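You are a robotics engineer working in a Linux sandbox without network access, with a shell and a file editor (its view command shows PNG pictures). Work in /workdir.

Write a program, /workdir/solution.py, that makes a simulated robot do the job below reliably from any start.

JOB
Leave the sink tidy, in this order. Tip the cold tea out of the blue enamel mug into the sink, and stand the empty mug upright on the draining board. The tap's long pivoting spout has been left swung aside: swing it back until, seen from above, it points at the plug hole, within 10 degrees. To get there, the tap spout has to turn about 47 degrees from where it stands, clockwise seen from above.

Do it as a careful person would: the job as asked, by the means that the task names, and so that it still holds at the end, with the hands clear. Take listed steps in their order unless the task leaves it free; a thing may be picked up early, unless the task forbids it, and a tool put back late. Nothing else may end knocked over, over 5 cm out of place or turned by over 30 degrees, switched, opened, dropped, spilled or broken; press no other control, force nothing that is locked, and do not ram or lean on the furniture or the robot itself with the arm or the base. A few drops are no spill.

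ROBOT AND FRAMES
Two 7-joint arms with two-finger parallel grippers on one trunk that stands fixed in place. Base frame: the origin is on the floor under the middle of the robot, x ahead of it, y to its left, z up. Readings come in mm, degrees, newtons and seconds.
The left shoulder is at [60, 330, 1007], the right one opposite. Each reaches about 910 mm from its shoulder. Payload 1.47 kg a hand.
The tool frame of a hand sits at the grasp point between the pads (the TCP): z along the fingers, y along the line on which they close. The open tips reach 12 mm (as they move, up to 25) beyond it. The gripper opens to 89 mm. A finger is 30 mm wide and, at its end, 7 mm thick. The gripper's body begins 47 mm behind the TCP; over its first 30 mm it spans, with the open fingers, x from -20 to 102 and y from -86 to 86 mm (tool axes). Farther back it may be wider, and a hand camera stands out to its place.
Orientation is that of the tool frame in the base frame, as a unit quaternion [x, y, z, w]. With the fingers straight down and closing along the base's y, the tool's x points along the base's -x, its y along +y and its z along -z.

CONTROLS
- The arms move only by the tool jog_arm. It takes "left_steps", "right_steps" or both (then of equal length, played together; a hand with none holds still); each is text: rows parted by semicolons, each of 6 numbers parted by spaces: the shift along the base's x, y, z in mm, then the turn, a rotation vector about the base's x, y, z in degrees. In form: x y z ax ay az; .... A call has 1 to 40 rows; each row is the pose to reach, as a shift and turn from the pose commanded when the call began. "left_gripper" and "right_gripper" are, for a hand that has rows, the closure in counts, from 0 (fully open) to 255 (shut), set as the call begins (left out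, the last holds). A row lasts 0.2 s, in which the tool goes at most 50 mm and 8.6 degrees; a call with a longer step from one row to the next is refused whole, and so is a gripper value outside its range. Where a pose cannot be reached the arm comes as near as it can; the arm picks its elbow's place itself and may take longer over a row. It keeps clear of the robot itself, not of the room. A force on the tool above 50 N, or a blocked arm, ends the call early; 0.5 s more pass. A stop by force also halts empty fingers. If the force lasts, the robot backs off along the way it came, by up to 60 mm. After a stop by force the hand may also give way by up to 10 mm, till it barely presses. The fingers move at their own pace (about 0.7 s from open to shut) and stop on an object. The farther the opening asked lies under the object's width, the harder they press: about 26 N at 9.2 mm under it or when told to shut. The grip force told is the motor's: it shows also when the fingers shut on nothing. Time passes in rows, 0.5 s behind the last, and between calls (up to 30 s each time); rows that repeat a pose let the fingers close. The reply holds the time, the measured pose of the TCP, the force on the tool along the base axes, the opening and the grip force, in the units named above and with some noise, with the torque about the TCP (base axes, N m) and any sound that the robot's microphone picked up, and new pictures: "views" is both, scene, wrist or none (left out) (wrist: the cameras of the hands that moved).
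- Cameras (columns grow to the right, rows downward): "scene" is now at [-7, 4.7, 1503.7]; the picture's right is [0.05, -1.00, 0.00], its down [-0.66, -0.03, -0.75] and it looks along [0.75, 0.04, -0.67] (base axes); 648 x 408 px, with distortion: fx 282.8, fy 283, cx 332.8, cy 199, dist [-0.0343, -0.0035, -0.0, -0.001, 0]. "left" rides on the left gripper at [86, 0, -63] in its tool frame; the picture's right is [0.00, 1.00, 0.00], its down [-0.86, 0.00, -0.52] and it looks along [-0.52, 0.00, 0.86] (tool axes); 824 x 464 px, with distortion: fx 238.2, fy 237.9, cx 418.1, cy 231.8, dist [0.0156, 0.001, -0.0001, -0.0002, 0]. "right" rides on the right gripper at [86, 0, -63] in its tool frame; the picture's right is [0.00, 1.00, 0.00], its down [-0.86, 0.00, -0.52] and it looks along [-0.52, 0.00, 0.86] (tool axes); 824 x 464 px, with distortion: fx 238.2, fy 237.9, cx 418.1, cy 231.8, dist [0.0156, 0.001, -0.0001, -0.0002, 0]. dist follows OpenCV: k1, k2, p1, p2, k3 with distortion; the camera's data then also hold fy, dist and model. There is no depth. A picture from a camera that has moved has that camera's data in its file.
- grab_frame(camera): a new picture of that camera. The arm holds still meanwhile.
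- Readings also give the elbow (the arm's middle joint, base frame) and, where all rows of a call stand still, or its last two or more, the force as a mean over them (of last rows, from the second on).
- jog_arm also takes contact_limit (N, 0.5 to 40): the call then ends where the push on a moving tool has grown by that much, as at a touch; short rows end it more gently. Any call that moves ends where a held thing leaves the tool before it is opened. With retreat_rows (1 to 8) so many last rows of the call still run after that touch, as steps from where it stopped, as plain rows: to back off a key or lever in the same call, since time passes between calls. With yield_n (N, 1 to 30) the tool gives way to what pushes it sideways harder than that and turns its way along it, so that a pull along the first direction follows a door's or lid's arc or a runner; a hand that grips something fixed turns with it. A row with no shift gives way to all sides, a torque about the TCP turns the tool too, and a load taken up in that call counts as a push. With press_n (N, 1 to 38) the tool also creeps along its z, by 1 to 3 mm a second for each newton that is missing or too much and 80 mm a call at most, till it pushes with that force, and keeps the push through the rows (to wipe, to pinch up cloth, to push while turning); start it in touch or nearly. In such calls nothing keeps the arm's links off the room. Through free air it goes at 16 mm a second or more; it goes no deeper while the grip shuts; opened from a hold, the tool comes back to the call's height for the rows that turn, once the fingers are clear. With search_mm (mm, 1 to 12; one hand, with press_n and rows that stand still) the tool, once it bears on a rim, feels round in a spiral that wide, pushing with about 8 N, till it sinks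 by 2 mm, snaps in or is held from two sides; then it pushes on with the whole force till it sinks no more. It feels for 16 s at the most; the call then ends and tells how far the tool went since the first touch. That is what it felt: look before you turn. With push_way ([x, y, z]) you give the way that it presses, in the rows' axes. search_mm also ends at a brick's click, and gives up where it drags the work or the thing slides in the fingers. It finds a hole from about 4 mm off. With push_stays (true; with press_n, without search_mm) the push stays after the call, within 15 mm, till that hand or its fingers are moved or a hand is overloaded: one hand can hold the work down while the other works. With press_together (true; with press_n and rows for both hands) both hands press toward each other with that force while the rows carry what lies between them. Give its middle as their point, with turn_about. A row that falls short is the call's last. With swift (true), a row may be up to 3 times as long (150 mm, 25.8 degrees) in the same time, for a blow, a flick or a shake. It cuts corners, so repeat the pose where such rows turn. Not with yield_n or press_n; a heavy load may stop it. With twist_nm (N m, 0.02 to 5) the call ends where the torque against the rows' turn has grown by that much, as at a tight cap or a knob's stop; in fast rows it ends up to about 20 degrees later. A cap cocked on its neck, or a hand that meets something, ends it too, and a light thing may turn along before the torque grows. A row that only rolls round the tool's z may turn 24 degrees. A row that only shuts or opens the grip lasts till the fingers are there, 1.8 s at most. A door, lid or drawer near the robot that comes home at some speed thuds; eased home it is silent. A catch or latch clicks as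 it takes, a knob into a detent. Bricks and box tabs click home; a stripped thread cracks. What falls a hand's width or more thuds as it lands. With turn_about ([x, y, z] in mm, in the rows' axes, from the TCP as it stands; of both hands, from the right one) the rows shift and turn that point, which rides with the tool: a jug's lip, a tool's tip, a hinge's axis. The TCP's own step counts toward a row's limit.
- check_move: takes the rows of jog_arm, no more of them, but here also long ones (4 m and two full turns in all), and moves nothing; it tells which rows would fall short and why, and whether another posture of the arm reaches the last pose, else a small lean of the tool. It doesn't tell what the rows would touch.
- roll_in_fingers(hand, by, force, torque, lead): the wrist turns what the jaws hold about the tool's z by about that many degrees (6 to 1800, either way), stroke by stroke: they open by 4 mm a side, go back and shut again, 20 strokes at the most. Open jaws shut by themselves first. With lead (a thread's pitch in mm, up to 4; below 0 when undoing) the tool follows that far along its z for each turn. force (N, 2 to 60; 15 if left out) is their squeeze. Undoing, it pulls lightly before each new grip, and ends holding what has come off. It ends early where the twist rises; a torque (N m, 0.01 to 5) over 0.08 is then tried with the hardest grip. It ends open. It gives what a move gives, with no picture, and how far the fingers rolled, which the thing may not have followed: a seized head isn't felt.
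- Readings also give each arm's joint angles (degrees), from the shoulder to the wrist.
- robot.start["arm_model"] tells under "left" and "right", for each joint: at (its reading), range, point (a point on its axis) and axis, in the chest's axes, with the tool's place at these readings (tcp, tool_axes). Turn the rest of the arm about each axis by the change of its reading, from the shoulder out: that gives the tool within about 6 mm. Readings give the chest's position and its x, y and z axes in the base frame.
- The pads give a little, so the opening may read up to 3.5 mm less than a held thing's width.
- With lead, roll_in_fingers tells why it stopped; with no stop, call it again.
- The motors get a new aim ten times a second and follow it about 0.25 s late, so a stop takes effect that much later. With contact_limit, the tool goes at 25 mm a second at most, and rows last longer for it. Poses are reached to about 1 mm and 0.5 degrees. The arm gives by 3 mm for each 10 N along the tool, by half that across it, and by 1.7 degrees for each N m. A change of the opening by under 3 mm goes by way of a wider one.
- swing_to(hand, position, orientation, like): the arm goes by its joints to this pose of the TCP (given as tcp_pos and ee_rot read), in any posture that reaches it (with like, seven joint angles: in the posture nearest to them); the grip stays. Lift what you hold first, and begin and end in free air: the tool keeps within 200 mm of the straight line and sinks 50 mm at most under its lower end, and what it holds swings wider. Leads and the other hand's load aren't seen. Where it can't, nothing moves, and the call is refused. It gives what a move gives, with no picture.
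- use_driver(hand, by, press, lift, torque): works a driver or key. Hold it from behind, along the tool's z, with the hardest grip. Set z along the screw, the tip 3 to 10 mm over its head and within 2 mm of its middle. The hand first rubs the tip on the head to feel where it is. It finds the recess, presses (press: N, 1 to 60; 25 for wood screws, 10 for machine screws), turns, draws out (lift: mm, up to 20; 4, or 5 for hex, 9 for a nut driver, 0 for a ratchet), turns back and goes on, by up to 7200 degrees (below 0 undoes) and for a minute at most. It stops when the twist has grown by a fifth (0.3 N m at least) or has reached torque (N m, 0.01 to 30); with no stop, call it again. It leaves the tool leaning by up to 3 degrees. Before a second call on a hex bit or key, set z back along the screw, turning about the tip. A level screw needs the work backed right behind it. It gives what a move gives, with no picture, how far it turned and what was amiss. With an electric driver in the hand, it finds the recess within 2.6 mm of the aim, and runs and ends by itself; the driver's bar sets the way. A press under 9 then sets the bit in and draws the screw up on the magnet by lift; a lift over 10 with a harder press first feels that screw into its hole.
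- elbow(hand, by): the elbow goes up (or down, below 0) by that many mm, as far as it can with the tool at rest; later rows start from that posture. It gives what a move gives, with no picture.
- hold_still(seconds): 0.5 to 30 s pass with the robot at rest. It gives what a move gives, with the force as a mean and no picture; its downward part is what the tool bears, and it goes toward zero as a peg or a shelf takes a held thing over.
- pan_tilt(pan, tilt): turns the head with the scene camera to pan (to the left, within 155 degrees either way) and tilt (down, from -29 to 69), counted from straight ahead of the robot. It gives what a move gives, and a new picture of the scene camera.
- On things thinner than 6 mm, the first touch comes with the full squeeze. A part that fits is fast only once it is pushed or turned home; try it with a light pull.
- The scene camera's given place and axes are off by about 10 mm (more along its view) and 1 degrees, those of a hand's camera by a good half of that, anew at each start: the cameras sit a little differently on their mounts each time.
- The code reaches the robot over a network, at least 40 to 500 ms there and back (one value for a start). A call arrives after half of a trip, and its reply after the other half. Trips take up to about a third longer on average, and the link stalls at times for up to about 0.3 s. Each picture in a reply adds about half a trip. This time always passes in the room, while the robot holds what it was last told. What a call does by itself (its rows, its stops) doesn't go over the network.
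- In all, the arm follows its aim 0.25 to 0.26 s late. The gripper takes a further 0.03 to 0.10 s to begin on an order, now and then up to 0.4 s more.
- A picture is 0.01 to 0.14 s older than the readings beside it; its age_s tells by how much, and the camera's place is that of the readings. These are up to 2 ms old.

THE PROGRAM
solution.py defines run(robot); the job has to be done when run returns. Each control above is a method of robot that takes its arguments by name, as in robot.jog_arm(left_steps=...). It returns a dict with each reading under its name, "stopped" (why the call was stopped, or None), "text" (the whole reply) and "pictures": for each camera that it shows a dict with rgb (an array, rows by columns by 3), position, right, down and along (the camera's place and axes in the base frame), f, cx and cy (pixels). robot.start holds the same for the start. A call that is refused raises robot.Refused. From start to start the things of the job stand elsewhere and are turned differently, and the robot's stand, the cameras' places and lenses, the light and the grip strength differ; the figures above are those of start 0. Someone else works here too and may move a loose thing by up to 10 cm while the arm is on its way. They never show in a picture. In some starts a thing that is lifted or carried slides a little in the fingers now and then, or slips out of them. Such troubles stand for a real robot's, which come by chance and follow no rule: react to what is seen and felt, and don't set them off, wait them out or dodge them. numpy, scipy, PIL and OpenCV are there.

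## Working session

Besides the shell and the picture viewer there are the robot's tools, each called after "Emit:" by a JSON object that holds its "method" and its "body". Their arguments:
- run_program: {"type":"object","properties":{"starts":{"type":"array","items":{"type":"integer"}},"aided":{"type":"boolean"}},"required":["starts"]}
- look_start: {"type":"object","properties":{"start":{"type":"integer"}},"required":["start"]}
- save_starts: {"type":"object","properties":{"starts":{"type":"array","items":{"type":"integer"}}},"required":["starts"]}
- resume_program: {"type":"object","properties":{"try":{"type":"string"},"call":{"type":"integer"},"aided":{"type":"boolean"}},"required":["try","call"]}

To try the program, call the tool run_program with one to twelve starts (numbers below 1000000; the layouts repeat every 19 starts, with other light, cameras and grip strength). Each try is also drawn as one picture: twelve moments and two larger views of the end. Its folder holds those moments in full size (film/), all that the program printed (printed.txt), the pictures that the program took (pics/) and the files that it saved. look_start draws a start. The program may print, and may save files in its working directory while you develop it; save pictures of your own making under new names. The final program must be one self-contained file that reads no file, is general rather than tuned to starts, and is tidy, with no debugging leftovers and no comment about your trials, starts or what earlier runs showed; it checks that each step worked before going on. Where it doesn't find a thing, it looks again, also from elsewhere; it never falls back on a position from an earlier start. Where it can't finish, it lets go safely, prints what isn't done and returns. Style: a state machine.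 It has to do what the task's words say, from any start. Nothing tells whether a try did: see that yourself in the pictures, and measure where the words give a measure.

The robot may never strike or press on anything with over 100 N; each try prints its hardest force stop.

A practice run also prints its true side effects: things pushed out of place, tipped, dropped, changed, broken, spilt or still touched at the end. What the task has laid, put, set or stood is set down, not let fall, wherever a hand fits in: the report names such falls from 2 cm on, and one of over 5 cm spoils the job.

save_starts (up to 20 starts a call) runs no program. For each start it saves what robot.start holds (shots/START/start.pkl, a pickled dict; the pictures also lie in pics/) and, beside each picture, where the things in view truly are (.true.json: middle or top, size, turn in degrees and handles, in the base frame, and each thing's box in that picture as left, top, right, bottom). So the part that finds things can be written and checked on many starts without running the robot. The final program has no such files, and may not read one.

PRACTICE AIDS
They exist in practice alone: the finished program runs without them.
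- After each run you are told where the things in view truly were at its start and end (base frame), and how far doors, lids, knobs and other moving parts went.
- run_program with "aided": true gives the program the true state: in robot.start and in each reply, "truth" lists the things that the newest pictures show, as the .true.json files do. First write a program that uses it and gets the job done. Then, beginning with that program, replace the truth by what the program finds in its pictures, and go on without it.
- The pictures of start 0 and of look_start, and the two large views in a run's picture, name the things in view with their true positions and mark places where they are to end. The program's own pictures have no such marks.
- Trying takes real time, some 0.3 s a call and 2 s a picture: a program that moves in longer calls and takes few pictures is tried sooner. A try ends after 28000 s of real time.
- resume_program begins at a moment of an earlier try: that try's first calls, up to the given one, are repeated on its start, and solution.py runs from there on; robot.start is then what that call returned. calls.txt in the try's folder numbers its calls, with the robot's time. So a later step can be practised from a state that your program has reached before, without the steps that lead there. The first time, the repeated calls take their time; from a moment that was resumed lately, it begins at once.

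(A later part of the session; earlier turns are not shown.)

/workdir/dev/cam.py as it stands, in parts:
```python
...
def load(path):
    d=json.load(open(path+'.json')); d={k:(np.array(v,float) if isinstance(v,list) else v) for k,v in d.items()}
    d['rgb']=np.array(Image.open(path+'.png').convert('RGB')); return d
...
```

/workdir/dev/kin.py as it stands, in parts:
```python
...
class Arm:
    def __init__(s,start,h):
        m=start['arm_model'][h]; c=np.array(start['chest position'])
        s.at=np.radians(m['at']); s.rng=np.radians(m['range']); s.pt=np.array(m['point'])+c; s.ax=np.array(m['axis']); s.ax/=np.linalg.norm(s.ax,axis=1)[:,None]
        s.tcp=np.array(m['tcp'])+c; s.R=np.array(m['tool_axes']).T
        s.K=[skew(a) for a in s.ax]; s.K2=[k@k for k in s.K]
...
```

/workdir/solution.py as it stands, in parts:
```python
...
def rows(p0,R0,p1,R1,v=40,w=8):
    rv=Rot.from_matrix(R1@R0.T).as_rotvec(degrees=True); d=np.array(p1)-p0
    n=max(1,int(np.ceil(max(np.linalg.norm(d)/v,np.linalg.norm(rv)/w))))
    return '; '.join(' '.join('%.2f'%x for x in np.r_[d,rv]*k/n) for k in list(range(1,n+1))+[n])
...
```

View /tmp/b.png

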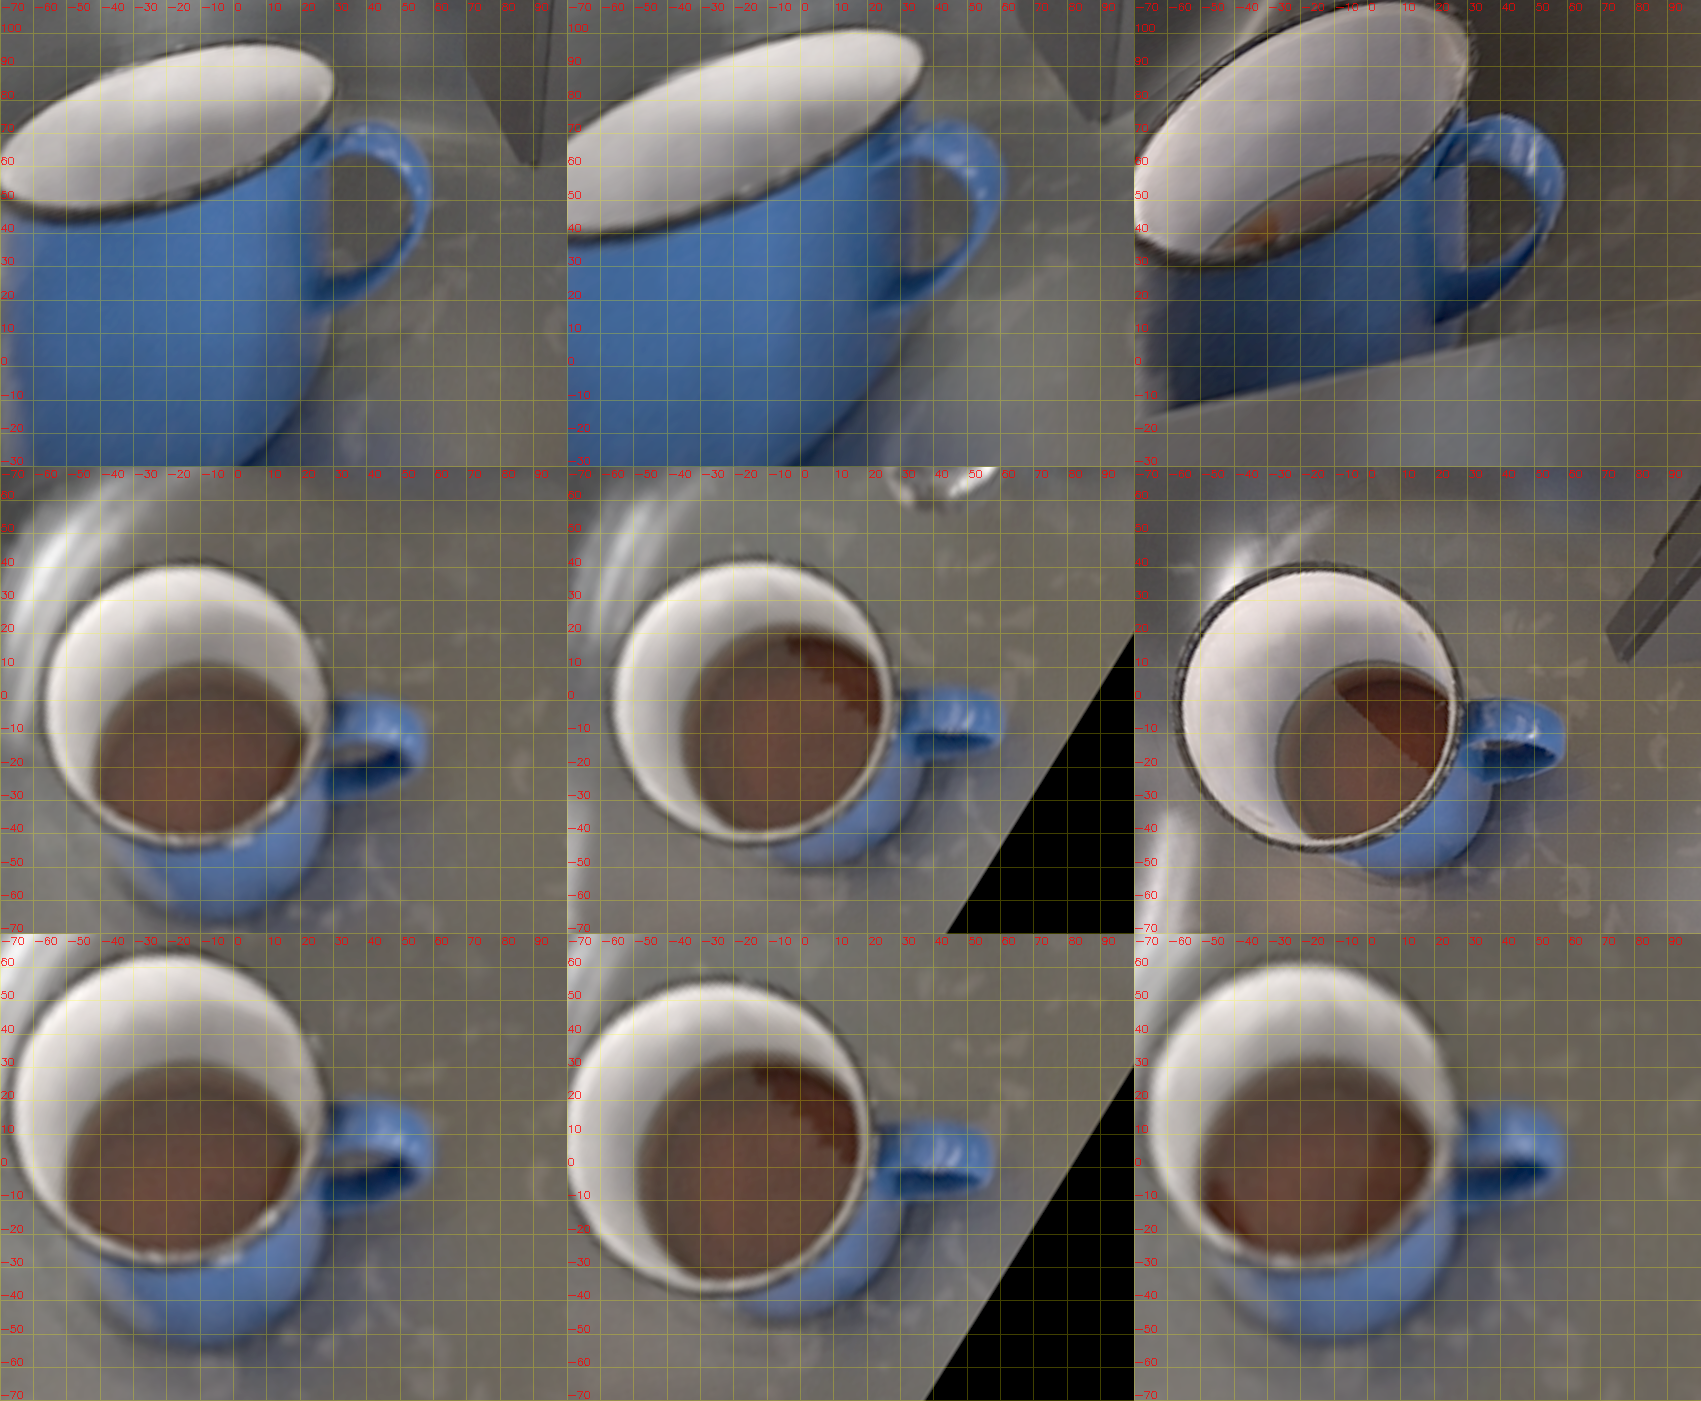

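```bash
cd /workdir/dev; cat > p1_geom.py <<'EOF'
"""Tidy the sink: empty the mug, stand it on the draining board, swing the spout back.

Lengths are in mm and angles in degrees unless a name says otherwise. A pose is a
4 x 4 matrix in the base frame; most functions also take stacks of poses.
"""
import itertools

import cv2
import numpy as np
from scipy.optimize import minimize
from scipy.spatial.transform import Rotation

# ------------------------------------------------------------------------ dimensions
# The sink unit. Its frame lies on the floor under the plug hole, x toward the wall.
BASIN_Z, BOARD_Z, EDGE_Z = 640.0, 794.0, 800.0
BASIN_MIDDLE, BASIN_HALF, BASIN_CORNER = np.array([10.0, 0.0]), np.array([216.0, 304.0]), 110.0
FRONT_X = -265.0
BOARD_MIDDLE, BOARD_HALF = np.array([-45.0, -504.0]), np.array([175.0, 155.0])
PLUG_RADIUS = 43.0
PIVOT = np.array([208.0, -138.0])
TAP_BLOCK = np.array([[260.0, -191.0, 805.0], [285.0, -84.0, 965.0]])
SPOUT_LENGTH, SPOUT_RADIUS, SPOUT_Z, SPOUT_SLOPE, OUTLET_Z = 165.0, 7.5, 972.0, -0.09, 932.0
FIXTURES = np.array([
    TAP_BLOCK,
    [[285, -700, 790], [900, 352, 903]],      # splash back
    [[188, -160, 885], [260, -116, 980]],     # tap body
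    [[190, -255, 885], [235, -138, 975]],     # tap lever
    [[163, -426, 790], [300, -207, 864]],     # sponge tray
    [[205, -655, 790], [320, -425, 1040]],    # bottles
    [[168, -20, 990], [900, 2000, 2200]],     # bay window
    [[260, -90, 990], [900, 0, 2200]],        # its slanting side
    [[-245, 370, 700], [900, 1500, 945]],     # dish rack and pot
], float)

# The mug. Its frame lies in the middle of its foot, z toward the rim, x toward the handle.
MUG_HEIGHT, RIM_RADIUS, WALL_RADIUS = 80.0, 43.0, 40.5
HANDLE_LINE = np.array([[40, 0, 64], [52, 0, 70], [63, 0, 69], [71, 0, 61], [73, 0, 50],
                        [69, 0, 38], [59, 0, 28], [48, 0, 23], [40, 0, 22]], float)
HANDLE_HALF_WIDTH = 7.0

# Balls (x, y, z, radius) that fill the hand, in the tool frame, and the mug, in its frame.
HAND_BALLS = np.array(
    [[0, s * y, z, r] for s in (-1, 1)
     for y, z, r in ((28, 10, 15), (36, -18, 17), (56, -46, 16), (27, -70, 27), (22, -100, 33), (12, -130, 38))]
    + [[0, 0, -165, 50], [0, 0, -205, 42], [0, 0, -247, 43], [-42, 0, -98, 25], [86, 0, -63, 26], [58, 0, -100, 12]],
    float)
MUG_BALLS = np.array([[0, 0, 40, 50], [58, 0, 48, 22]], float)

# ------------------------------------------------------------------------ poses


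def turn(axis, degrees):
    """Pose that turns about the axis 'x', 'y' or 'z'."""
    pose = np.eye(4)
    pose[:3, :3] = Rotation.from_euler(axis, degrees, degrees=True).as_matrix()
    return pose


def shift(x, y, z):
    pose = np.eye(4)
    pose[:3, 3] = x, y, z
    return pose


def raised(pose, height):
    return shift(0, 0, height) @ pose


def moved_to(pose, point):
    return shift(*(point - pose[:3, 3])) @ pose


def apply(pose, points):
    return np.asarray(points, float) @ np.swapaxes(pose[..., :3, :3], -1, -2) + pose[..., None, :3, 3]


def wrap(degrees):
    return (degrees + 180.0) % 360.0 - 180.0


def bearing(vector):
    return np.degrees(np.arctan2(vector[1], vector[0]))


def lean(pose):
    """Angle between the z axis of the pose and the vertical."""
    return np.degrees(np.arccos(np.clip(pose[2, 2], -1, 1)))


def hand_pose(point, heading, tilt):
    """Fingers tilted from straight down toward the heading, with the camera on the upper side."""
    return shift(*point) @ turn('z', heading) @ turn('y', -tilt) @ turn('x', 180)


def difference(start, end):
    """Shift and rotation vector (radians) from one pose to another, in base axes."""
    relative = end[..., :3, :3] @ np.swapaxes(start[..., :3, :3], -1, -2)
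    return end[..., :3, 3] - start[..., :3, 3], Rotation.from_matrix(relative).as_rotvec()


def between(start, end, part):
    move, rotvec = difference(start, end)
    pose = start.copy()
    pose[..., :3, 3] += part * move
    pose[..., :3, :3] = Rotation.from_rotvec(part * rotvec).as_matrix() @ start[..., :3, :3]
    return pose


def ring(radius, z, count=24):
    angles = np.linspace(0, 2 * np.pi, count, endpoint=False)
    return np.c_[radius * np.cos(angles), radius * np.sin(angles), np.full(count, z)]


def grid(*choices):
    return list(itertools.product(*choices))


# ------------------------------------------------------------------------ the room and the arms


class Sink:
    """The sink unit where it was seen, and the free space around it."""

    def __init__(self, pose):
        self.pose = pose
        self.yaw = bearing(pose[:3, 0])
        self.spout_bearing = None

    def point(self, x, y, z):
        return apply(self.pose, [[x, y, z]])[0]

    def local(self, points):
        return (points - self.pose[:3, 3]) @ self.pose[:3, :3]

    def spout_point(self, direction, radius):
        along = turn('z', direction)[:3, 0]
        return self.point(*PIVOT, SPOUT_Z + SPOUT_SLOPE * radius) + radius * along

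    def inside_basin(self, points):
        """How far the points lie inside the basin's outline, seen from above."""
        over = np.abs(self.local(points)[..., :2] - BASIN_MIDDLE) - (BASIN_HALF - BASIN_CORNER)
        return BASIN_CORNER - np.linalg.norm(np.maximum(over, 0), axis=-1) - np.minimum(over.max(-1), 0)

    def inside_board(self, point):
        """How far the point lies inside the draining board's outline, seen from above."""
        return (BOARD_HALF - np.abs(self.local(point)[:2] - BOARD_MIDDLE)).min()

    def distance(self, points, with_spout=True):
        """Distance from the points to the nearest piece of furniture."""
        local = self.local(points)
        height = local[..., 2] - EDGE_Z
        taper = np.clip(-height * 0.08, 0, None)
        aside = np.maximum(self.inside_basin(points) - taper, FRONT_X - local[..., 0])
        gap = np.hypot(np.maximum(aside, 0), np.maximum(height, 0))
        gap = np.minimum(gap, local[..., 2] - BASIN_Z)
        for low, high in FIXTURES:
            gap = np.minimum(gap, np.linalg.norm(local - np.clip(local, low, high), axis=-1))
        if with_spout and self.spout_bearing is not None:
            root, bend = (self.spout_point(self.spout_bearing, r) for r in (0, SPOUT_LENGTH))
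            for a, b in ((root, bend), (bend, np.r_[bend[:2], OUTLET_Z])):
                part = np.clip((points - a) @ (b - a) / ((b - a) @ (b - a)), 0, 1)
                gap = np.minimum(gap, np.linalg.norm(points - a - part[..., None] * (b - a), axis=-1) - 10)
        return gap


class Arm:
    """Kinematics of one arm, for stacks of joint angles in radians."""

    def __init__(self, start, side):
        model, chest = start['arm_model'][side], np.array(start['chest position'])
        self.at, self.range = np.radians(model['at']), np.radians(model['range'])
        self.points, self.axes = np.array(model['point']) + chest, np.array(model['axis'])
        self.axes /= np.linalg.norm(self.axes, axis=1, keepdims=True)
        self.cross = np.cross(np.eye(3), self.axes[:, None])
        self.tool = shift(*(chest + model['tcp']))
        self.tool[:3, :3] = Rotation.from_matrix(np.transpose(model['tool_axes'])).as_matrix()
        self.shoulder = self.points[0]

    def forward(self, joints):
        """Tool poses, and a point and the axis of each joint."""
        chain, link = (np.tile(np.eye(4), (len(joints), 1, 1)) for _ in range(2))
        points, axes = [], []
        for point, axis, cross, angle in zip(self.points, self.axes, self.cross, (joints - self.at).T):
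            points.append(chain[:, :3, :3] @ point + chain[:, :3, 3])
            axes.append(chain[:, :3, :3] @ axis)
            angle = angle[:, None, None]
            link[:, :3, :3] = np.eye(3) + np.sin(angle) * cross + (1 - np.cos(angle)) * (cross @ cross)
            link[:, :3, 3] = point - link[:, :3, :3] @ point
            chain = chain @ link
        return chain @ self.tool, np.stack(points, 1), np.stack(axes, 1)

    def track(self, joints, aims, rounds=2):
        """Joint angles at the aims by the least joint motion, as the controller moves."""
        for _ in range(rounds):
            tool, points, axes = self.forward(joints)
            move, rotvec = difference(tool, aims)
            jacobian = np.concatenate([np.cross(axes, tool[:, None, :3, 3] - points) / 300, axes], 2)
            normal = np.swapaxes(jacobian, 1, 2) @ jacobian + 1e-3 * np.eye(6)
            step = (jacobian @ np.linalg.solve(normal, np.c_[move / 300, rotvec][..., None]))[..., 0]
            joints = np.clip(joints + np.clip(step, -0.3, 0.3), *self.range.T)
        return joints

    def margins(self, joints, aims, sink, load, with_spout):
        """Clearance to the furniture and spare reach; either is negative where an aim fails."""
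        tool, points, axes = self.forward(joints)
        elbow, wrist = points[:, 3], points[:, 5]
        forearm = axes[:, 4] * np.sum(axes[:, 4] * (elbow - wrist), 1, keepdims=True)
        balls = HAND_BALLS if load is None else np.r_[HAND_BALLS, np.c_[apply(load, MUG_BALLS[:, :3]), MUG_BALLS[:, 3]]]
        links = [elbow, (wrist + points[:, 6]) / 2] + [wrist + part * forearm for part in np.linspace(0, 1, 6)]
        centres = np.concatenate([apply(aims, balls[:, :3]), np.stack(links, 1)], 1)
        radii = np.r_[balls[:, 3], 80, 55, np.full(6, 62)]
        clearance = (sink.distance(centres, with_spout) - radii).min(1)
        move, rotvec = difference(tool, aims)
        miss = np.linalg.norm(move, axis=1) + 200 * np.linalg.norm(rotvec, axis=1)
        slack = np.degrees(np.minimum(joints - self.range[:, 0], self.range[:, 1] - joints)).min(1)
        spare = np.minimum(2 * slack - 10, 640 - np.linalg.norm(wrist - self.shoulder, axis=1))
        return clearance, np.where(miss > 6, -miss, spare)

    def rate(self, joints, paths, sink, load=None, with_spout=True):
        """Follow each path of tool poses in thought: its least margin, and the joints at its end."""
        paths = np.asarray(paths)
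        joints = np.tile(joints, (len(paths), 1)) if np.ndim(joints) == 1 else joints
        last, least = self.forward(joints)[0], np.full(len(paths), np.inf)
        for aims in np.swapaxes(paths, 0, 1):
            move, rotvec = difference(last, aims)
            count = int(max(np.linalg.norm(move, axis=1).max() / 45, np.linalg.norm(rotvec, axis=1).max() / 0.25)) + 1
            for index in range(1, count + 1):
                step = between(last, aims, index / count)
                joints = self.track(joints, step)
                least = np.minimum(least, np.minimum(*self.margins(joints, step, sink, load, with_spout)))
            last = aims
        return least, joints


EOF
cat > p3_plan.py <<'EOF'
# ------------------------------------------------------------------------ planning
PINCH_RADIUS, PINCH_DEPTH = 36.0, 8.0
HOVER = 100.0
POUR_TILT = 120.0
AMPLE, SCANT = 30.0, 4.0          # a margin beyond which more is no better; the least that will do


def pick_best(margins, costs):
    """Index of the choice with the best trade of margin against cost, or None if none will do."""
    margins = np.asarray(margins)
    if not len(margins) or margins.max() < SCANT:
        return None
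    return int(np.argmax(np.where(margins < SCANT, -np.inf, np.minimum(margins, AMPLE) - np.asarray(costs))))


def pinch(azimuth, hand_of, tilt):
    """Tool pose in the mug's frame with one finger inside the rim and one outside."""
    return turn('z', azimuth) @ hand_pose((PINCH_RADIUS, 0, MUG_HEIGHT - PINCH_DEPTH), 90 * hand_of, tilt)


def standing(load, point, heading):
    """Tool pose at which the held mug stands upright at the point, the hand facing the heading."""
    tool = np.linalg.inv(load)
    facing = bearing(np.cross(tool[:3, 1], [0, 0, -1]))
    return shift(*point) @ turn('z', heading - facing) @ tool


def board_stands(arm, sink, load):
    """Tool poses that stand the mug on the draining board, and the cost of each."""
    choices = grid((0, -35, -70), (0, 35, 70), (-30, -15, 0, 15, 30))
    poses, costs = [], []
    for dx, dy, veer in choices:
        point = sink.point(*(BOARD_MIDDLE + (dx, dy)), BOARD_Z)
        poses.append(standing(load, point, bearing(point - arm.shoulder) + veer))
        costs.append(0.12 * np.hypot(dx, dy) + 0.03 * abs(veer))
    return poses, costs


def basin_stands(arm, sink, load):
    """Tool poses that stand the mug in the open part of the basin, and the cost of each."""
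    choices = grid((-50, 0, 40), (-110, -130), (-40, -20, 0, 20, 40))
    poses = []
    for x, y, veer in choices:
        point = sink.point(x, y, BASIN_Z)
        poses.append(standing(load, point, bearing(point - arm.shoulder) + veer))
    return poses, [0.03 * abs(veer) for _, _, veer in choices]


def plan_carry(arm, joints, sink, load, stands):
    """Path that brings the held mug to just above one of the stands: (path, stand) or None."""
    here = arm.forward(joints[None])[0][0]
    foot = (here @ load)[2, 3]
    choices = grid(range(len(stands[0])), (35, 60))
    paths = []
    for index, height in choices:
        stand = stands[0][index]
        level = max((stand @ load)[2, 3], min(foot, EDGE_Z)) + height
        paths.append([raised(here, max(level - foot, 0)), raised(stand, level - (stand @ load)[2, 3]), raised(stand, 30)])
    margins, _ = arm.rate(joints, paths, sink)
    loaded, _ = arm.rate(joints, [path[:2] for path in paths], sink, load)
    best = pick_best(np.minimum(margins, loaded + 15), [stands[1][index] + 0.02 * height for index, height in choices])
    return None if best is None else (paths[best], stands[0][choices[best][0]])


def plan_grasp(arms, joints, sink, mug):
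    """Best way to pinch the mug's rim: (side, way in, tool pose in the mug's frame) or None.

    The way in ends at the grasp; the mug leaves by the same way.
    """
    grips = [(azimuth, hand_of, tilt) for azimuth, hand_of, tilt in
             grid(range(45, 316, 15), (1, -1), (0, 10, 20, 30, 40, 50, 60))]
    options = []
    for side, arm in arms.items():
        found = []
        for azimuth, hand_of, tilt in grips:
            grip = pinch(azimuth, hand_of, tilt)
            grasp = mug @ grip
            facing = bearing(np.cross(grasp[:3, 1], [0, 0, -1]))
            veer = abs(wrap(facing - bearing(grasp[:3, 3] - arm.shoulder)))
            room = (sink.distance(apply(grasp, HAND_BALLS[:, :3])) - HAND_BALLS[:, 3]).min()
            if veer > 110 or room < SCANT or grasp[2, 2] > -0.45:
                continue
            hover = grasp @ shift(0, 0, -HOVER)
            for y in (-60, 60):
                entry = moved_to(hover, sink.point(-90, np.clip(sink.local(hover[:3, 3])[1], y - 20, 200), 930))
                low = moved_to(entry, np.r_[entry[:2, 3], max(hover[2, 3], 850)])
                cost = 0.04 * veer + 0.12 * abs(tilt - 30) + 0.1 * max(0, 70 - min(azimuth, 360 - azimuth))
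                found.append(([entry, low, hover, grasp], grip, tilt, cost))
        if not found:
            continue
        margins, _ = arm.rate(joints[side], [way for way, *_ in found], sink)
        reaches = {}
        for (way, grip, tilt, cost), margin in zip(found, margins):
            if tilt not in reaches:
                stands = board_stands(arm, sink, np.linalg.inv(grip))[0]
                paths = [[raised(stand, 150), raised(stand, 30)] for stand in stands]
                reaches[tilt] = arm.rate(joints[side], paths, sink)[0].max()
            options.append((margin, cost + np.clip(2 * (AMPLE - reaches[tilt]), 0, 40), (side, way, grip)))
    best = pick_best([option[0] for option in options], [option[1] for option in options])
    return None if best is None else options[best][2]


def plan_pour(arm, joints, sink, load):
    """Path that tips the held mug over the basin, away from the fingers: a list of poses or None."""
    tool = np.linalg.inv(load)
    away = bearing(-tool[:3, 3])
    ahead = np.sign(wrap(bearing(np.cross(tool[:3, 1], [0, 0, -1])) - away))
    choices = grid((0, 30, 60), ((-70, -20), (-70, 80), (0, 60)), (800, 840, 880), (-30, 0, 30), (0, 35, 70, 105))
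    paths, costs = [], []
    for skew, (x, y), height, veer, swivel in choices:
        lip_bearing = away + ahead * skew
        lip = turn('z', lip_bearing) @ shift(RIM_RADIUS, 0, MUG_HEIGHT)
        spot = sink.point(x, y, height)
        upright = standing(load, spot, bearing(spot - arm.shoulder) + veer) @ load @ lip
        upright = moved_to(upright, spot)
        paths.append([upright @ turn('z', -ahead * swivel * part) @ turn('y', POUR_TILT * part) @ np.linalg.inv(lip) @ tool
                      for part in np.linspace(0, 1, 9)])
        costs.append(0.06 * (height - 800) + 0.03 * (abs(veer) + swivel + skew))
    margins, _ = arm.rate(joints, paths, sink, load)
    best = pick_best(margins, costs)
    return None if best is None else paths[best]


def plan_swing(arms, joints, sink, goal):
    """Best way to swing the spout to the goal bearing: (side, way in, arc) or None."""
    sweep = wrap(goal - sink.spout_bearing)
    options = []
    for side, arm in arms.items():
        choices = grid((25, 35, 45), (110, 125))
        paths = []
        for tilt, radius in choices:
            arc = [raised(hand_pose(sink.spout_point(direction, radius), direction + 180, tilt), 6)
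                   for direction in sink.spout_bearing + np.linspace(0, sweep, 9)]
            paths.append([raised(arc[0], 80)] + arc + [raised(arc[-1], 70)])
        margins, _ = arm.rate(joints[side], paths, sink, with_spout=False)
        options += [(margin, 0.1 * abs(tilt - 35) + 0.1 * (125 - radius), (side, path))
                    for margin, (tilt, radius), path in zip(margins, choices, paths)]
    best = pick_best([option[0] for option in options], [option[1] for option in options])
    return None if best is None else options[best][2]


EOF
cat > t_plan.py <<'EOF'
import sys,json,pickle,time
exec(open('p1_geom.py').read()); exec(open('p3_plan.py').read())
np.set_printoptions(precision=0,suppress=True,linewidth=200)
def truth(s):
    th={}
    for c in ['scene','left','right']:
        for t in json.load(open(f'../shots/{s}/pics/000_{c}.true.json'))['things']: th.setdefault(t['name'],t)
    c=th['steel sink']['centre']; sink=Sink(shift(c[0]-27,c[1]+174,0)); sink.spout_bearing=192.9
    m=th['enamel mug']; mug=shift(*m['centre'][:2],640)@turn('z',m['yaw'])@shift(-16,0,0)
    return sink,mug
PARK={'left':np.radians([11.3,-44.8,-20.5,127.6,-16.4,75.4,5.6]),'right':np.radians([17,-46.4,-26.8,121.6,-20.1,90.9,3.8])}
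def whole(arms,sink,mug,tag):
    t0=time.time(); g=plan_grasp(arms,PARK,sink,mug); t1=time.time()
    if g is None: print(tag,'NO GRASP',sink.local(mug[:3,3]),bearing(mug[:3,0])); return
    side,way,grip=g; arm=arms[side]; load=np.linalg.inv(grip)
    m1,q=arm.rate(PARK[side],[way],sink); qg=q[0]
    m2,q=arm.rate(q[0],[[raised(way[3],25),way[2],way[1]]],sink)
    p=plan_pour(arm,q[0],sink,load); t2=time.time()
    out=f'{tag} {side} mug {sink.local(mug[:3,3])[:2]} tilt {180-lean(way[3]):.0f} head {bearing(np.cross(way[3][:3,1],[0,0,-1])):.0f} m {m1} {m2} q {np.degrees(qg)}'
    if p is None: print(out,'NO POUR'); return
    m3,q=arm.rate(q[0],[p],sink,load); out+=f' pour {m3} tcp {p[-1][:3,3]} el {lean(p[-1]):.0f} q {np.degrees(q[0])}'
    m3,q=arm.rate(q[0],[p[::-1]],sink,load)
    c=plan_carry(arm,q[0],sink,load,board_stands(arm,sink,load))
    if c is None: print(out,'NO PLACE'); return
    m4,q=arm.rate(q[0],[c[0]],sink)
    print(out,'place',m4,sink.local((c[1]@load)[:3,3])[:2]-BOARD_MIDDLE,'t %.1f %.1f %.1f'%(t1-t0,t2-t1,time.time()-t2))
if __name__=='__main__':
  for s in range(19):
    st=pickle.load(open(f'../shots/{s}/start.pkl','rb')); arms={h:Arm(st,h) for h in PARK}
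    sink,mug=truth(s); whole(arms,sink,mug,s)
    w=plan_swing(arms,PARK,sink,146.4); print('    swing',w and (w[0],arms[w[0]].rate(PARK[w[0]],[w[1]],sink,with_spout=False)[0],round(180-lean(w[1][1]))))
EOF
python3 t_plan.py
```

```text
0 left mug [ 133. -172.] tilt 50 head -18 m [31.] [30.] q [ 32.  67. -20.  86. -19. -23.  35.] pour [39.] tcp [648. 238. 868.] el 91 q [ 72.  75. -59.  87. -31.  68. -10.] place [31.] [0. 0.] t 0.5 0.3 0.1
    swing ('left', array([37.]), 35)
1 left mug [  42. -151.] tilt 30 head -14 m [34.] [34.] q [ 21.  46.  -5. 110. -18.  -7.  22.] pour [36.] tcp [581. 312. 868.] el 77 q [ 55.  72. -39.  80. -44. 100.   2.] NO PLACE
    swing ('left', array([37.]), 35)
2 right mug [-153.   50.] tilt 10 head 48 m [12.] [15.] q [52. 59.  1. 72. -2. 39.  6.] pour [14.] tcp [523. 201. 948.] el 65 q [ 97.  65. -43.  88. -94.  72.  30.] place [-9.] [-70.  70.] t 0.5 0.3 0.1
    swing ('left', array([37.]), 35)
3 right mug [ -23. -203.] tilt 20 head 54 m [33.] [40.] q [ 33.  38.   6. 119.  25.   5. -41.] pour [36.] tcp [511. 248. 912.] el 62 q [ -2.  83.  60.  86.  93.  57. -72.] place [32.] [0. 0.] t 0.7 0.3 0.1
    swing ('left', array([37.]), 35)
4 right mug [-74.  -7.] tilt 30 head 40 m [41.] [52.] q [ 46.  46.  -6. 110. -28.  -7.  32.] pour [34.] tcp [501. 168. 897.] el 87 q [ 68.  59.   4.  74. -92.  98. -21.] place [12.] [ 0. -0.] t 0.8 0.3 0.1
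    swing ('left', array([37.]), 35)
5 left mug [ -31. -208.] tilt 30 head -44 m [33.] [33.] q [ 46.  50. -10.  97.  72.   9. -72.] pour [39.] tcp [567.  94. 897.] el 87 q [ 98.  66. -60. 105. -44.  62. -24.] place [42.] [-35.  70.] t 0.8 0.3 0.1
    swing ('left', array([34.]), 35)
6 right mug [  23. -171.] tilt 30 head 28 m [31.] [31.] q [ 31.  48.  -3. 105. -22.  -4.  24.] pour [48.] tcp [572. 102. 948.] el 77 q [-30.  71.  72. 109. 105.  35. -52.] place [62.] [0. 0.] t 0.9 0.3 0.1
    swing ('left', array([34.]), 35)
7 left mug [84. 85.] tilt 30 head -6 m [48.] [70.] q [ 10.  53.  -2.  96.  13.   1. -10.] pour [31.] tcp [635. 196. 857.] el 87 q [-11.  53.  -2.  92.  86.  99.   9.] place [30.] [-35.  35.] t 0.9 0.3 0.1
    swing ('left', array([37.]), 45)
8 right mug [ 46. -96.] tilt 30 head 35 m [48.] [60.] q [34. 63. -1. 76.  7. 11. -8.] pour [48.] tcp [621. 101. 948.] el 77 q [ -0.  44.  30. 104. 125.  65. -35.] place [61.] [0. 0.] t 0.9 0.3 0.1
    swing ('left', array([23.]), 45)
9 left mug [  -7. -153.] tilt 30 head -31 m [42.] [50.] q [ 33.  45.   6. 109.  59.  -8. -56.] pour [32.] tcp [584. 186. 868.] el 77 q [ -7.  68.  -7.  70.  79. 124. -10.] NO PLACE
    swing ('left', array([37.]), 35)
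10 left mug [-116. -182.] tilt 30 head -60 m [30.] [34.] q [  55.   46.  -30.  108.   93.   31. -105.] pour [29.] tcp [696. 230. 897.] el 87 q [ 77.  98. -82.  86.  -2.  55. -52.] place [32.] [-70.  35.] t 0.8 0.3 0.2
    swing ('left', array([37.]), 45)
11 left mug [138. -70.] tilt 30 head -18 m [29.] [23.] q [ 16.  55.   0.  91.  12.   4. -14.] pour [31.] tcp [589. 229. 857.] el 87 q [-22.  68.  13.  66.  57. 113.  19.] NO PLACE
    swing ('left', array([37.]), 35)
12 right mug [ -86. -135.] tilt 30 head 59 m [31.] [37.] q [ 31.  49.  13. 102.  37.   2. -59.] pour [23.] tcp [526. 250. 952.] el 64 q [102. 100. -84.  66. -34.  55.  18.] place [18.] [0. 0.] t 0.8 0.3 0.1
    swing ('left', array([37.]), 35)
13 left mug [ -13. -238.] tilt 30 head -21 m [32.] [34.] q [ 36.  51.  -7. 100.  34.  -1. -22.] pour [44.] tcp [629. 303. 857.] el 87 q [ 63.  62. -44.  98. -55.  72. -15.] place [36.] [ 0. 35.] t 0.7 0.3 0.2
    swing ('left', array([37.]), 35)
14 left mug [127. -87.] tilt 30 head 11 m [39.] [47.] q [ 11.  63.   5.  71. -45.  24.  62.] pour [33.] tcp [629. 259. 908.] el 77 q [ 31.  67.   3.  65. -81. 123.   2.] place [43.] [-35.  70.] t 0.8 0.3 0.2
    swing ('left', array([37.]), 45)
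15 left mug [149. -25.] tilt 30 head 41 m [33.] [33.] q [  1.  51.  19.  92. -70.  41. 109.] pour [39.] tcp [582. 229. 872.] el 64 q [ 33.  69.   8.  78. -89. 130.  37.] place [33.] [0. 0.] t 0.8 0.3 0.2
    swing ('left', array([37.]), 35)
16 left mug [ 17. -91.] tilt 30 head -23 m [44.] [46.] q [ 33.  46.  -7. 111. -19.  -7.  26.] pour [40.] tcp [578. 150. 908.] el 77 q [-28.  46.  22. 109.  82.  91. -21.] place [44.] [-35.  70.] t 0.9 0.3 0.1
    swing ('left', array([34.]), 35)
17 left mug [34. 60.] tilt 30 head -5 m [48.] [59.] q [ 19.  43. -16. 117. -44. -12.  51.] pour [31.] tcp [585. 195. 857.] el 87 q [-41.  54.  33. 104.  64.  79.   9.] place [32.] [ 0. 35.] t 0.9 0.2 0.1
    swing ('left', array([37.]), 35)
18 left mug [63. 36.] tilt 30 head -19 m [48.] [59.] q [ 15.  46.   5. 111.  19.  -7. -22.] pour [44.] tcp [585. 133. 908.] el 77 q [-12.  65.  11.  70.  69. 116.  -2.] place [43.] [-35.  70.] t 0.9 0.2 0.1
    swing ('left', array([34.]), 35)
```

```bash
cd /workdir/dev; cat > t_dbg.py <<'EOF'
from t_plan import *
def trace(arm,q,path,sink,load=None):
    q=q[None]; last=arm.forward(q)[0]
    for a in path:
        a=a[None]
        for k in range(1,7):
            s=between(last,a,k/6); q=arm.track(q,s,3); c,r=arm.margins(q,s,sink,load,True)
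            if k%3==0: print('  ',sink.local(s[0,:3,3]),np.degrees(q[0]),c,r,arm.forward(q)[1][0,3])
        last=a
    return q[0]
s=int(sys.argv[1])
st=pickle.load(open(f'../shots/{s}/start.pkl','rb')); arms={h:Arm(st,h) for h in PARK}
sink,mug=truth(s)
side,way,grip=plan_grasp(arms,PARK,sink,mug); arm=arms[side]; load=np.linalg.inv(grip)
q=trace(arm,PARK[side],way+[raised(way[3],25),way[2],way[1]],sink)
p=plan_pour(arm,q,sink,load); print('pour')
q=trace(arm,q,p[::2]+p[::-1][::2],sink,load); print('carry')
stand=board_stands(arm,sink,load)[0][-3]; here=p[0]
trace(arm,q,[raised(here,850-(here@load)[2,3]),raised(stand,56)],sink,load)
EOF
python3 t_dbg.py 9
```

```text
   [-165.   86. 1039.] [ 25. -36. -17. 145. -12.  46.   5.] [219.] [63.] [ -53.  399. 1274.]
   [-90. -80. 930.] [ 47.  -4. -23. 140.   9.  14. -15.] [107.] [72.] [  95.  322. 1303.]
   [-90. -80. 890.] [ 49.   2. -23. 141.  24.   8. -28.] [92.] [70.] [ 115.  297. 1298.]
   [-90. -80. 850.] [ 43.   9. -13. 139.  49.   3. -49.] [88.] [74.] [ 139.  272. 1288.]
   [ -79. -119.  824.] [ 42.  18.  -8. 133.  55.   0. -50.] [60.] [87.] [ 167.  242. 1271.]
   [ -68. -158.  799.] [ 44.  26.  -6. 126.  56.  -2. -48.] [50.] [101.] [ 189.  214. 1249.]
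   [ -46. -171.  755.] [ 36.  35.   3. 118.  58.  -6. -53.] [63.] [116.] [ 230.  204. 1216.]
   [ -25. -184.  712.] [ 33.  45.   6. 110.  57.  -8. -54.] [41.] [133.] [ 263.  194. 1178.]
   [ -25. -184.  724.] [ 35.  43.   3. 110.  57.  -6. -53.] [51.] [131.] [ 253.  191. 1186.]
   [ -25. -184.  737.] [ 38.  41.  -0. 111.  57.  -4. -51.] [61.] [129.] [ 243.  188. 1194.]
   [ -46. -171.  768.] [ 40.  33.  -2. 119.  58.  -3. -51.] [53.] [115.] [ 219.  201. 1223.]
   [ -68. -158.  799.] [ 44.  26.  -7. 126.  56.  -1. -48.] [50.] [101.] [ 188.  213. 1249.]
   [ -79. -119.  824.] [ 43.  18.  -9. 132.  55.   0. -51.] [60.] [87.] [ 166.  241. 1271.]
   [-90. -80. 850.] [ 44.   9. -14. 139.  50.   3. -49.] [88.] [74.] [ 139.  271. 1288.]
pour
   [-101.  -82.  821.] [ 42.  14.  -7. 139.  60.  -4. -50.] [64.] [74.] [ 154.  254. 1279.]
   [-112.  -84.  792.] [ 30.  19.   9. 138.  67. -14. -48.] [32.] [76.] [ 182.  249. 1266.]
   [-110.  -82.  811.] [ 39.  13. -10. 137.  60.  10. -41.] [48.] [78.] [ 156.  264. 1281.]
   [-108.  -80.  830.] [ 33.  12. -14. 132.  57.  31. -39.] [43.] [88.] [ 158.  280. 1284.]
   [-99. -71. 845.] [ 26.  16. -16. 124.  58.  52. -38.] [44.] [104.] [ 183.  286. 1275.]
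   [-90. -63. 860.] [ 19.  23. -17. 114.  60.  71. -36.] [46.] [124.] [ 218.  291. 1256.]
   [-77. -51. 867.] [ 11.  34. -16. 103.  63.  88. -33.] [54.] [142.] [ 263.  305. 1223.]
   [-64. -39. 874.] [  4.  44. -13.  92.  67. 103. -27.] [65.] [104.] [ 301.  326. 1182.]
   [-50. -26. 871.] [ -3.  56.  -9.  81.  72. 114. -19.] [76.] [71.] [ 331.  352. 1128.]
   [-36. -13. 868.] [ -8.  67.  -5.  70.  77. 123.  -9.] [32.] [46.] [ 347.  376. 1071.]
   [-36. -13. 868.] [ -8.  67.  -5.  70.  77. 123.  -9.] [32.] [46.] [ 347.  376. 1071.]
   [-36. -13. 868.] [ -8.  67.  -5.  70.  77. 123.  -9.] [32.] [46.] [ 347.  376. 1071.]
   [-50. -26. 871.] [ -3.  56.  -9.  81.  72. 114. -19.] [76.] [71.] [ 331.  352. 1128.]
   [-64. -39. 874.] [  4.  44. -14.  92.  67. 103. -27.] [65.] [104.] [ 301.  325. 1181.]
   [-77. -51. 867.] [ 12.  34. -17. 103.  64.  89. -33.] [54.] [142.] [ 263.  303. 1223.]
   [-90. -63. 860.] [ 20.  23. -18. 114.  61.  71. -36.] [46.] [124.] [ 218.  289. 1256.]
   [-99. -71. 845.] [ 28.  16. -18. 124.  59.  52. -38.] [44.] [104.] [ 182.  283. 1274.]
   [-108.  -80.  830.] [ 35.  12. -16. 132.  58.  31. -39.] [43.] [88.] [ 158.  278. 1283.]
   [-110.  -82.  811.] [ 41.  13. -12. 137.  61.  10. -42.] [48.] [78.] [ 155.  262. 1281.]
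   [-112.  -84.  792.] [ 29.  20.  10. 137.  71. -15. -53.] [32.] [78.] [ 184.  250. 1266.]
carry
   [-112.  -84.  857.] [ 97.  13. -63. 143.  43.   3. -22.] [58.] [65.] [  96.  234. 1287.]
   [-112.  -84.  922.] [ 134.   18. -104.  142.   36.   16.  -16.] [88.] [68.] [  42.  238. 1290.]
   [-128. -270.  922.] [102.  21. -59. 123.  33.  19. -13.] [59.] [106.] [  76.  194. 1272.]
   [-143. -456.  922.] [ 86.  40. -39.  89.  39.  32. -20.] [40.] [95.] [ 109.  113. 1205.]
```

```bash
cd /workdir/dev; python3 - <<'EOF'
s=open('p1_geom.py').read()
s=s.replace('def track(self, joints, aims, rounds=2):','def track(self, joints, aims, rounds=4):')
s=s.replace('''                joints = self.track(joints, step)
                least = np.minimum(least, np.minimum(*self.margins(joints, step, sink, load, with_spout)))
''','''                before, joints = joints, self.track(joints, step)
                calm = np.maximum(50 - np.degrees(np.abs(joints - before)).max(1), 15)
                least = np.min([least, calm, *self.margins(joints, step, sink, load, with_spout)], 0)
''')
open('p1_geom.py','w').write(s)
EOF
python3 t_plan.py | grep -v swing
cat > proto.py <<'EOF'
# ------------------------------------------------------------------------ prototype
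class Halt(Exception): pass
class Job:
    def __init__(s,robot):
        s.robot=robot; s.r=robot.start; s.arms={h:Arm(robot.start,h) for h in('left','right')}
    def pose(s,h):
        p=shift(*s.r[h+'_tcp_pos']); p[:3,:3]=Rotation.from_quat(s.r[h+'_ee_rot']).as_matrix(); return p
    def q(s,h): return np.radians(s.r[h+'_joint angles'])
    def log(s,tag,h):
        r=s.r; print('%.1f'%r['t'],tag,r[h+'_tcp_pos'],r[h+'_joint angles'],'F',r.get(h+'_mean force',r[h+'_contact_force']),r[h+'_ft_torque'],'w',r[h+'_gripper_width'],r[h+'_gripper_force'],r['stopped'],[v for k,v in r.items() if 'sound' in k or 'heard' in k])
        if r['stopped']: print(r['text'])
    def move(s,h,path,speed=160,spin=35,tag='move',grip=None,**kw):
        poses=[s.pose(h)]+list(path); T=[0]
        for a,b in zip(poses,poses[1:]):
            m,r=difference(a,b); T.append(T[-1]+max(np.linalg.norm(m)/speed,np.degrees(np.linalg.norm(r))/spin,1e-3))
        n=int(T[-1]/.2)+3; w=np.minimum(1,np.minimum(np.arange(1,n+1),np.arange(n,0,-1))/3); ts=np.cumsum(w)/w.sum()*T[-1]
        aims=[]
        for t in ts:
            i=min(np.searchsorted(T,t)-1,len(T)-2); aims.append(between(poses[i],poses[i+1],(t-T[i])/(T[i+1]-T[i])))
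        while aims:
            base=s.pose(h); rows=[]
            while aims and len(rows)<40:
                m,r=difference(base,aims.pop(0)); rows.append(np.r_[m,np.degrees(r)])
                if np.linalg.norm(r)>2.6: break
            a={h+'_steps':'; '.join(' '.join('%.2f'%v for v in r) for r in rows)}
            if grip is not None: a[h+'_gripper']=grip
            s.r=s.robot.jog_arm(**a,**kw); s.log(tag,h)
            if s.r['stopped']: return False
        m,r=difference(s.pose(h),poses[-1])
        if np.linalg.norm(m)>6: print('SHORT',m,np.degrees(r))
        return True
    def grip(s,h,g):
        s.r=s.robot.jog_arm(**{h+'_steps':'0 0 0 0 0 0',h+'_gripper':g}); s.log('grip',h)
    def hold(s,h,t):
        s.r=s.robot.hold_still(seconds=t); s.log('hold',h)
    def look(s,h,tag=''):
        r=s.robot.grab_frame(camera=h); t={t['name']:t for t in r['truth']}; print('   look',tag,t.get('enamel mug'),t.get('tap spout',{}).get('now')); return t
    def park(s,h):
        sg=1 if h=='left' else -1
        p=hand_pose((370,sg*460,1160),sg*10,20)
        s.r=s.robot.swing_to(hand=h,position=p[:3,3].tolist(),orientation=Rotation.from_matrix(p[:3,:3]).as_quat().tolist(),like=[10,-45,-20,125,-15,80,5]); s.log('park',h)
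def run(robot):
    np.set_printoptions(precision=1,suppress=True,linewidth=200)
    j=Job(robot); th={t['name']:t for t in robot.start['truth']}
    c=th['steel sink']['centre']; sink=Sink(shift(c[0]-27,c[1]+174,0)); sink.spout_bearing=192.9
    j.park('right'); j.park('left')
    mugof=lambda m:shift(*m['centre'][:2],640)@turn('z',m['yaw'])@shift(-16,0,0)
    mug=mugof(th['enamel mug'])
    for k in range(4):
        h,way,grip=plan_grasp(j.arms,{h:j.q(h) for h in j.arms},sink,mug); arm=j.arms[h]; load=np.linalg.inv(grip)
        print('grasp',h,'tilt',180-lean(way[3]),'pred',arm.rate(j.q(h),[way],sink)[0],np.degrees(arm.rate(j.q(h),[way],sink)[1]))
        j.move(h,way[:1],grip=120); j.look(h,'entry')
        j.move(h,way[1:3]); m2=mugof(j.look(h,'hover')['enamel mug'])
        if np.linalg.norm(m2[:3,3]-mug[:3,3])<4: break
        mug=m2; j.move(h,way[:2][::-1]); j.park(h)
    j.move(h,[way[3]@shift(0,0,-50)],speed=60); j.look(h,'near')
    j.move(h,way[3:],speed=25,contact_limit=6); j.hold(h,1); j.look(h,'at')
    j.grip(h,255); j.look(h,'gripped')
    j.move(h,[raised(way[3],25)],speed=40); j.hold(h,1.5); j.look(h,'lifted')
    j.move(h,[way[2],way[1]],speed=80)
    p=plan_pour(arm,j.q(h),sink,load); print('pred',np.degrees(arm.rate(j.q(h),[p],sink,load)[1]))
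    j.move(h,p[:1],speed=80,spin=25); j.look(h,'upright')
    for k in (3,5,6,7,8):
        j.move(h,p[{3:1,5:4}.get(k,k):k+1],speed=80,spin=25,tag='pour%d'%k); j.hold(h,1.5); j.look(h); robot.grab_frame(camera='scene')
    j.move(h,p[::-1][1:],speed=80,spin=30); j.hold(h,1.5); j.look(h,'back')
    path,stand=plan_carry(arm,j.q(h),sink,load,board_stands(arm,sink,load))
    j.move(h,path,speed=100); j.look(h,'over')
    j.move(h,[raised(stand,-12)],speed=15,contact_limit=4); print('stand',stand[:3,3]); j.look(h,'down')
    j.grip(h,120); j.look(h,'released')
    j.move(h,[j.pose(h)@shift(0,0,-110)],speed=60); j.look(h,'placed')
    j.move(h,[moved_to(j.pose(h),np.r_[420,j.pose(h)[1,3],1120])]); j.park(h)
    h,path=plan_swing(j.arms,{h:j.q(h) for h in j.arms},sink,146.4)
    j.move(h,path[:1],grip=100); j.look(h,'spout')
    j.move(h,path[1:2],speed=25,contact_limit=6); j.grip(h,205); j.look(h)
    for k in (3,5,7,9): j.move(h,path[k-1:k+1],speed=40,spin=20); j.look(h)
    j.grip(h,100); j.move(h,path[-1:],speed=60); j.look(h); j.move(h,[moved_to(j.pose(h),np.r_[450,300,1140])]); j.park(h)
EOF
cat p1_geom.py p3_plan.py proto.py > ../solution.py
```

```text
0 left mug [ 133. -172.] tilt 50 head -18 m [31.] [30.] q [ 32.  67. -20.  86. -19. -23.  36.] pour [39.] tcp [648. 238. 868.] el 91 q [ 72.  75. -59.  87. -31.  68. -10.] place [31.] [0. 0.] t 0.7 0.4 0.2
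1 left mug [  42. -151.] tilt 30 head -14 m [34.] [34.] q [ 21.  46.  -5. 110. -18.  -7.  22.] pour [33.] tcp [634. 277. 868.] el 77 q [ 62.  58. -37. 105. -76.  76.  23.] place [38.] [-35.   0.] t 1.2 0.4 0.2
2 right mug [-153.   50.] tilt 10 head 48 m [12.] [15.] q [52. 59.  1. 72. -2. 39.  6.] pour [12.] tcp [518. 184. 952.] el 61 q [102.  70. -50.  92. -93.  71.  65.] place [16.] [0. 0.] t 0.6 0.4 0.2
3 right mug [ -23. -203.] tilt 20 head 54 m [33.] [40.] q [ 33.  38.   6. 119.  25.   5. -41.] pour [36.] tcp [511. 248. 912.] el 62 q [ -2.  83.  60.  86.  93.  57. -72.] place [32.] [0. 0.] t 1.1 0.4 0.2
4 right mug [-74.  -7.] tilt 30 head 40 m [41.] [42.] q [ 46.  46.  -6. 110. -28.  -7.  32.] pour [27.] tcp [501. 168. 897.] el 87 q [ 68.  59.   4.  74. -92.  98. -21.] place [12.] [ 0. -0.] t 1.2 0.3 0.2
5 left mug [ -31. -208.] tilt 30 head -44 m [33.] [33.] q [ 46.  50. -10.  97.  72.   9. -72.] pour [34.] tcp [567.  94. 897.] el 87 q [ 98.  66. -60. 105. -44.  62. -24.] place [38.] [-35.  70.] t 1.1 0.4 0.2
6 right mug [  23. -171.] tilt 30 head 28 m [31.] [31.] q [ 31.  48.  -3. 105. -22.  -4.  24.] pour [39.] tcp [572. 102. 948.] el 77 q [-31.  71.  72. 109. 105.  35. -52.] place [39.] [0. 0.] t 1.2 0.4 0.2
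7 left mug [84. 85.] tilt 30 head -6 m [40.] [40.] q [ 10.  53.  -2.  96.  13.   1. -10.] pour [30.] tcp [633. 199. 857.] el 87 q [-19.  50.   8.  98.  85.  90.   7.] place [29.] [-35.  35.] t 1.3 0.3 0.2
8 right mug [ 46. -96.] tilt 30 head 35 m [42.] [40.] q [34. 63. -1. 76.  7. 11. -8.] pour [33.] tcp [621. 101. 948.] el 77 q [ -0.  44.  30. 104. 125.  65. -35.] place [40.] [0. 0.] t 1.2 0.3 0.2
9 right mug [  -7. -153.] tilt 30 head 29 m [38.] [42.] q [ 40.  50.  -6. 101. -28.  -1.  36.] pour [23.] tcp [584. 159. 937.] el 87 q [-10.  56.  53.  97.  99.  41.  -3.] place [40.] [0. 0.] t 1.1 0.3 0.2
10 left mug [-116. -182.] tilt 30 head -60 m [30.] [34.] q [  55.   46.  -30.  108.   93.   31. -105.] pour [29.] tcp [696. 230. 897.] el 87 q [ 77.  98. -82.  86.  -2.  55. -52.] place [32.] [-70.  35.] t 1.0 0.3 0.2
11 left mug [138. -70.] tilt 30 head -18 m [29.] [23.] q [ 16.  55.   0.  91.  12.   4. -14.] pour [31.] tcp [589. 229. 857.] el 87 q [-23.  68.  14.  66.  56. 112.  20.] NO PLACE
12 right mug [ -86. -135.] tilt 30 head 59 m [31.] [37.] q [ 31.  49.  13. 102.  37.   2. -59.] pour [23.] tcp [526. 250. 952.] el 64 q [102. 100. -84.  66. -34.  55.  18.] place [18.] [0. 0.] t 1.1 0.3 0.2
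13 left mug [ -13. -238.] tilt 30 head -21 m [32.] [34.] q [ 36.  51.  -7. 100.  34.  -1. -22.] pour [32.] tcp [629. 303. 857.] el 87 q [ 63.  62. -44.  98. -55.  72. -15.] place [36.] [ 0. 35.] t 1.0 0.3 0.2
14 left mug [127. -87.] tilt 30 head 11 m [39.] [39.] q [ 11.  63.   5.  71. -45.  24.  62.] pour [28.] tcp [629. 259. 908.] el 77 q [ 31.  67.   3.  65. -81. 123.   2.] place [28.] [-35.  70.] t 1.1 0.3 0.2
15 left mug [149. -25.] tilt 30 head 41 m [33.] [33.] q [  1.  51.  19.  92. -70.  41. 109.] pour [38.] tcp [582. 229. 872.] el 64 q [ 33.  69.   8.  78. -89. 130.  37.] place [30.] [-35.   0.] t 1.0 0.4 0.2
16 left mug [ 17. -91.] tilt 30 head -23 m [42.] [42.] q [ 33.  46.  -7. 111. -19.  -7.  26.] pour [28.] tcp [578. 150. 908.] el 77 q [-28.  46.  22. 109.  82.  91. -21.] place [38.] [-35.  70.] t 1.2 0.3 0.2
17 left mug [34. 60.] tilt 30 head -5 m [30.] [40.] q [ 19.  43. -16. 117. -45. -12.  51.] pour [26.] tcp [585. 195. 897.] el 87 q [-25.  43.  14. 105.  76.  92.   8.] place [32.] [ 0. 35.] t 1.3 0.3 0.2
18 left mug [63. 36.] tilt 30 head -19 m [36.] [39.] q [ 15.  46.   5. 111.  19.  -7. -22.] pour [31.] tcp [585. 145. 857.] el 87 q [ -4.  47.  -4. 104.  89.  98.   3.] place [-20.] [ 0. 70.] t 1.2 0.3 0.2
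```

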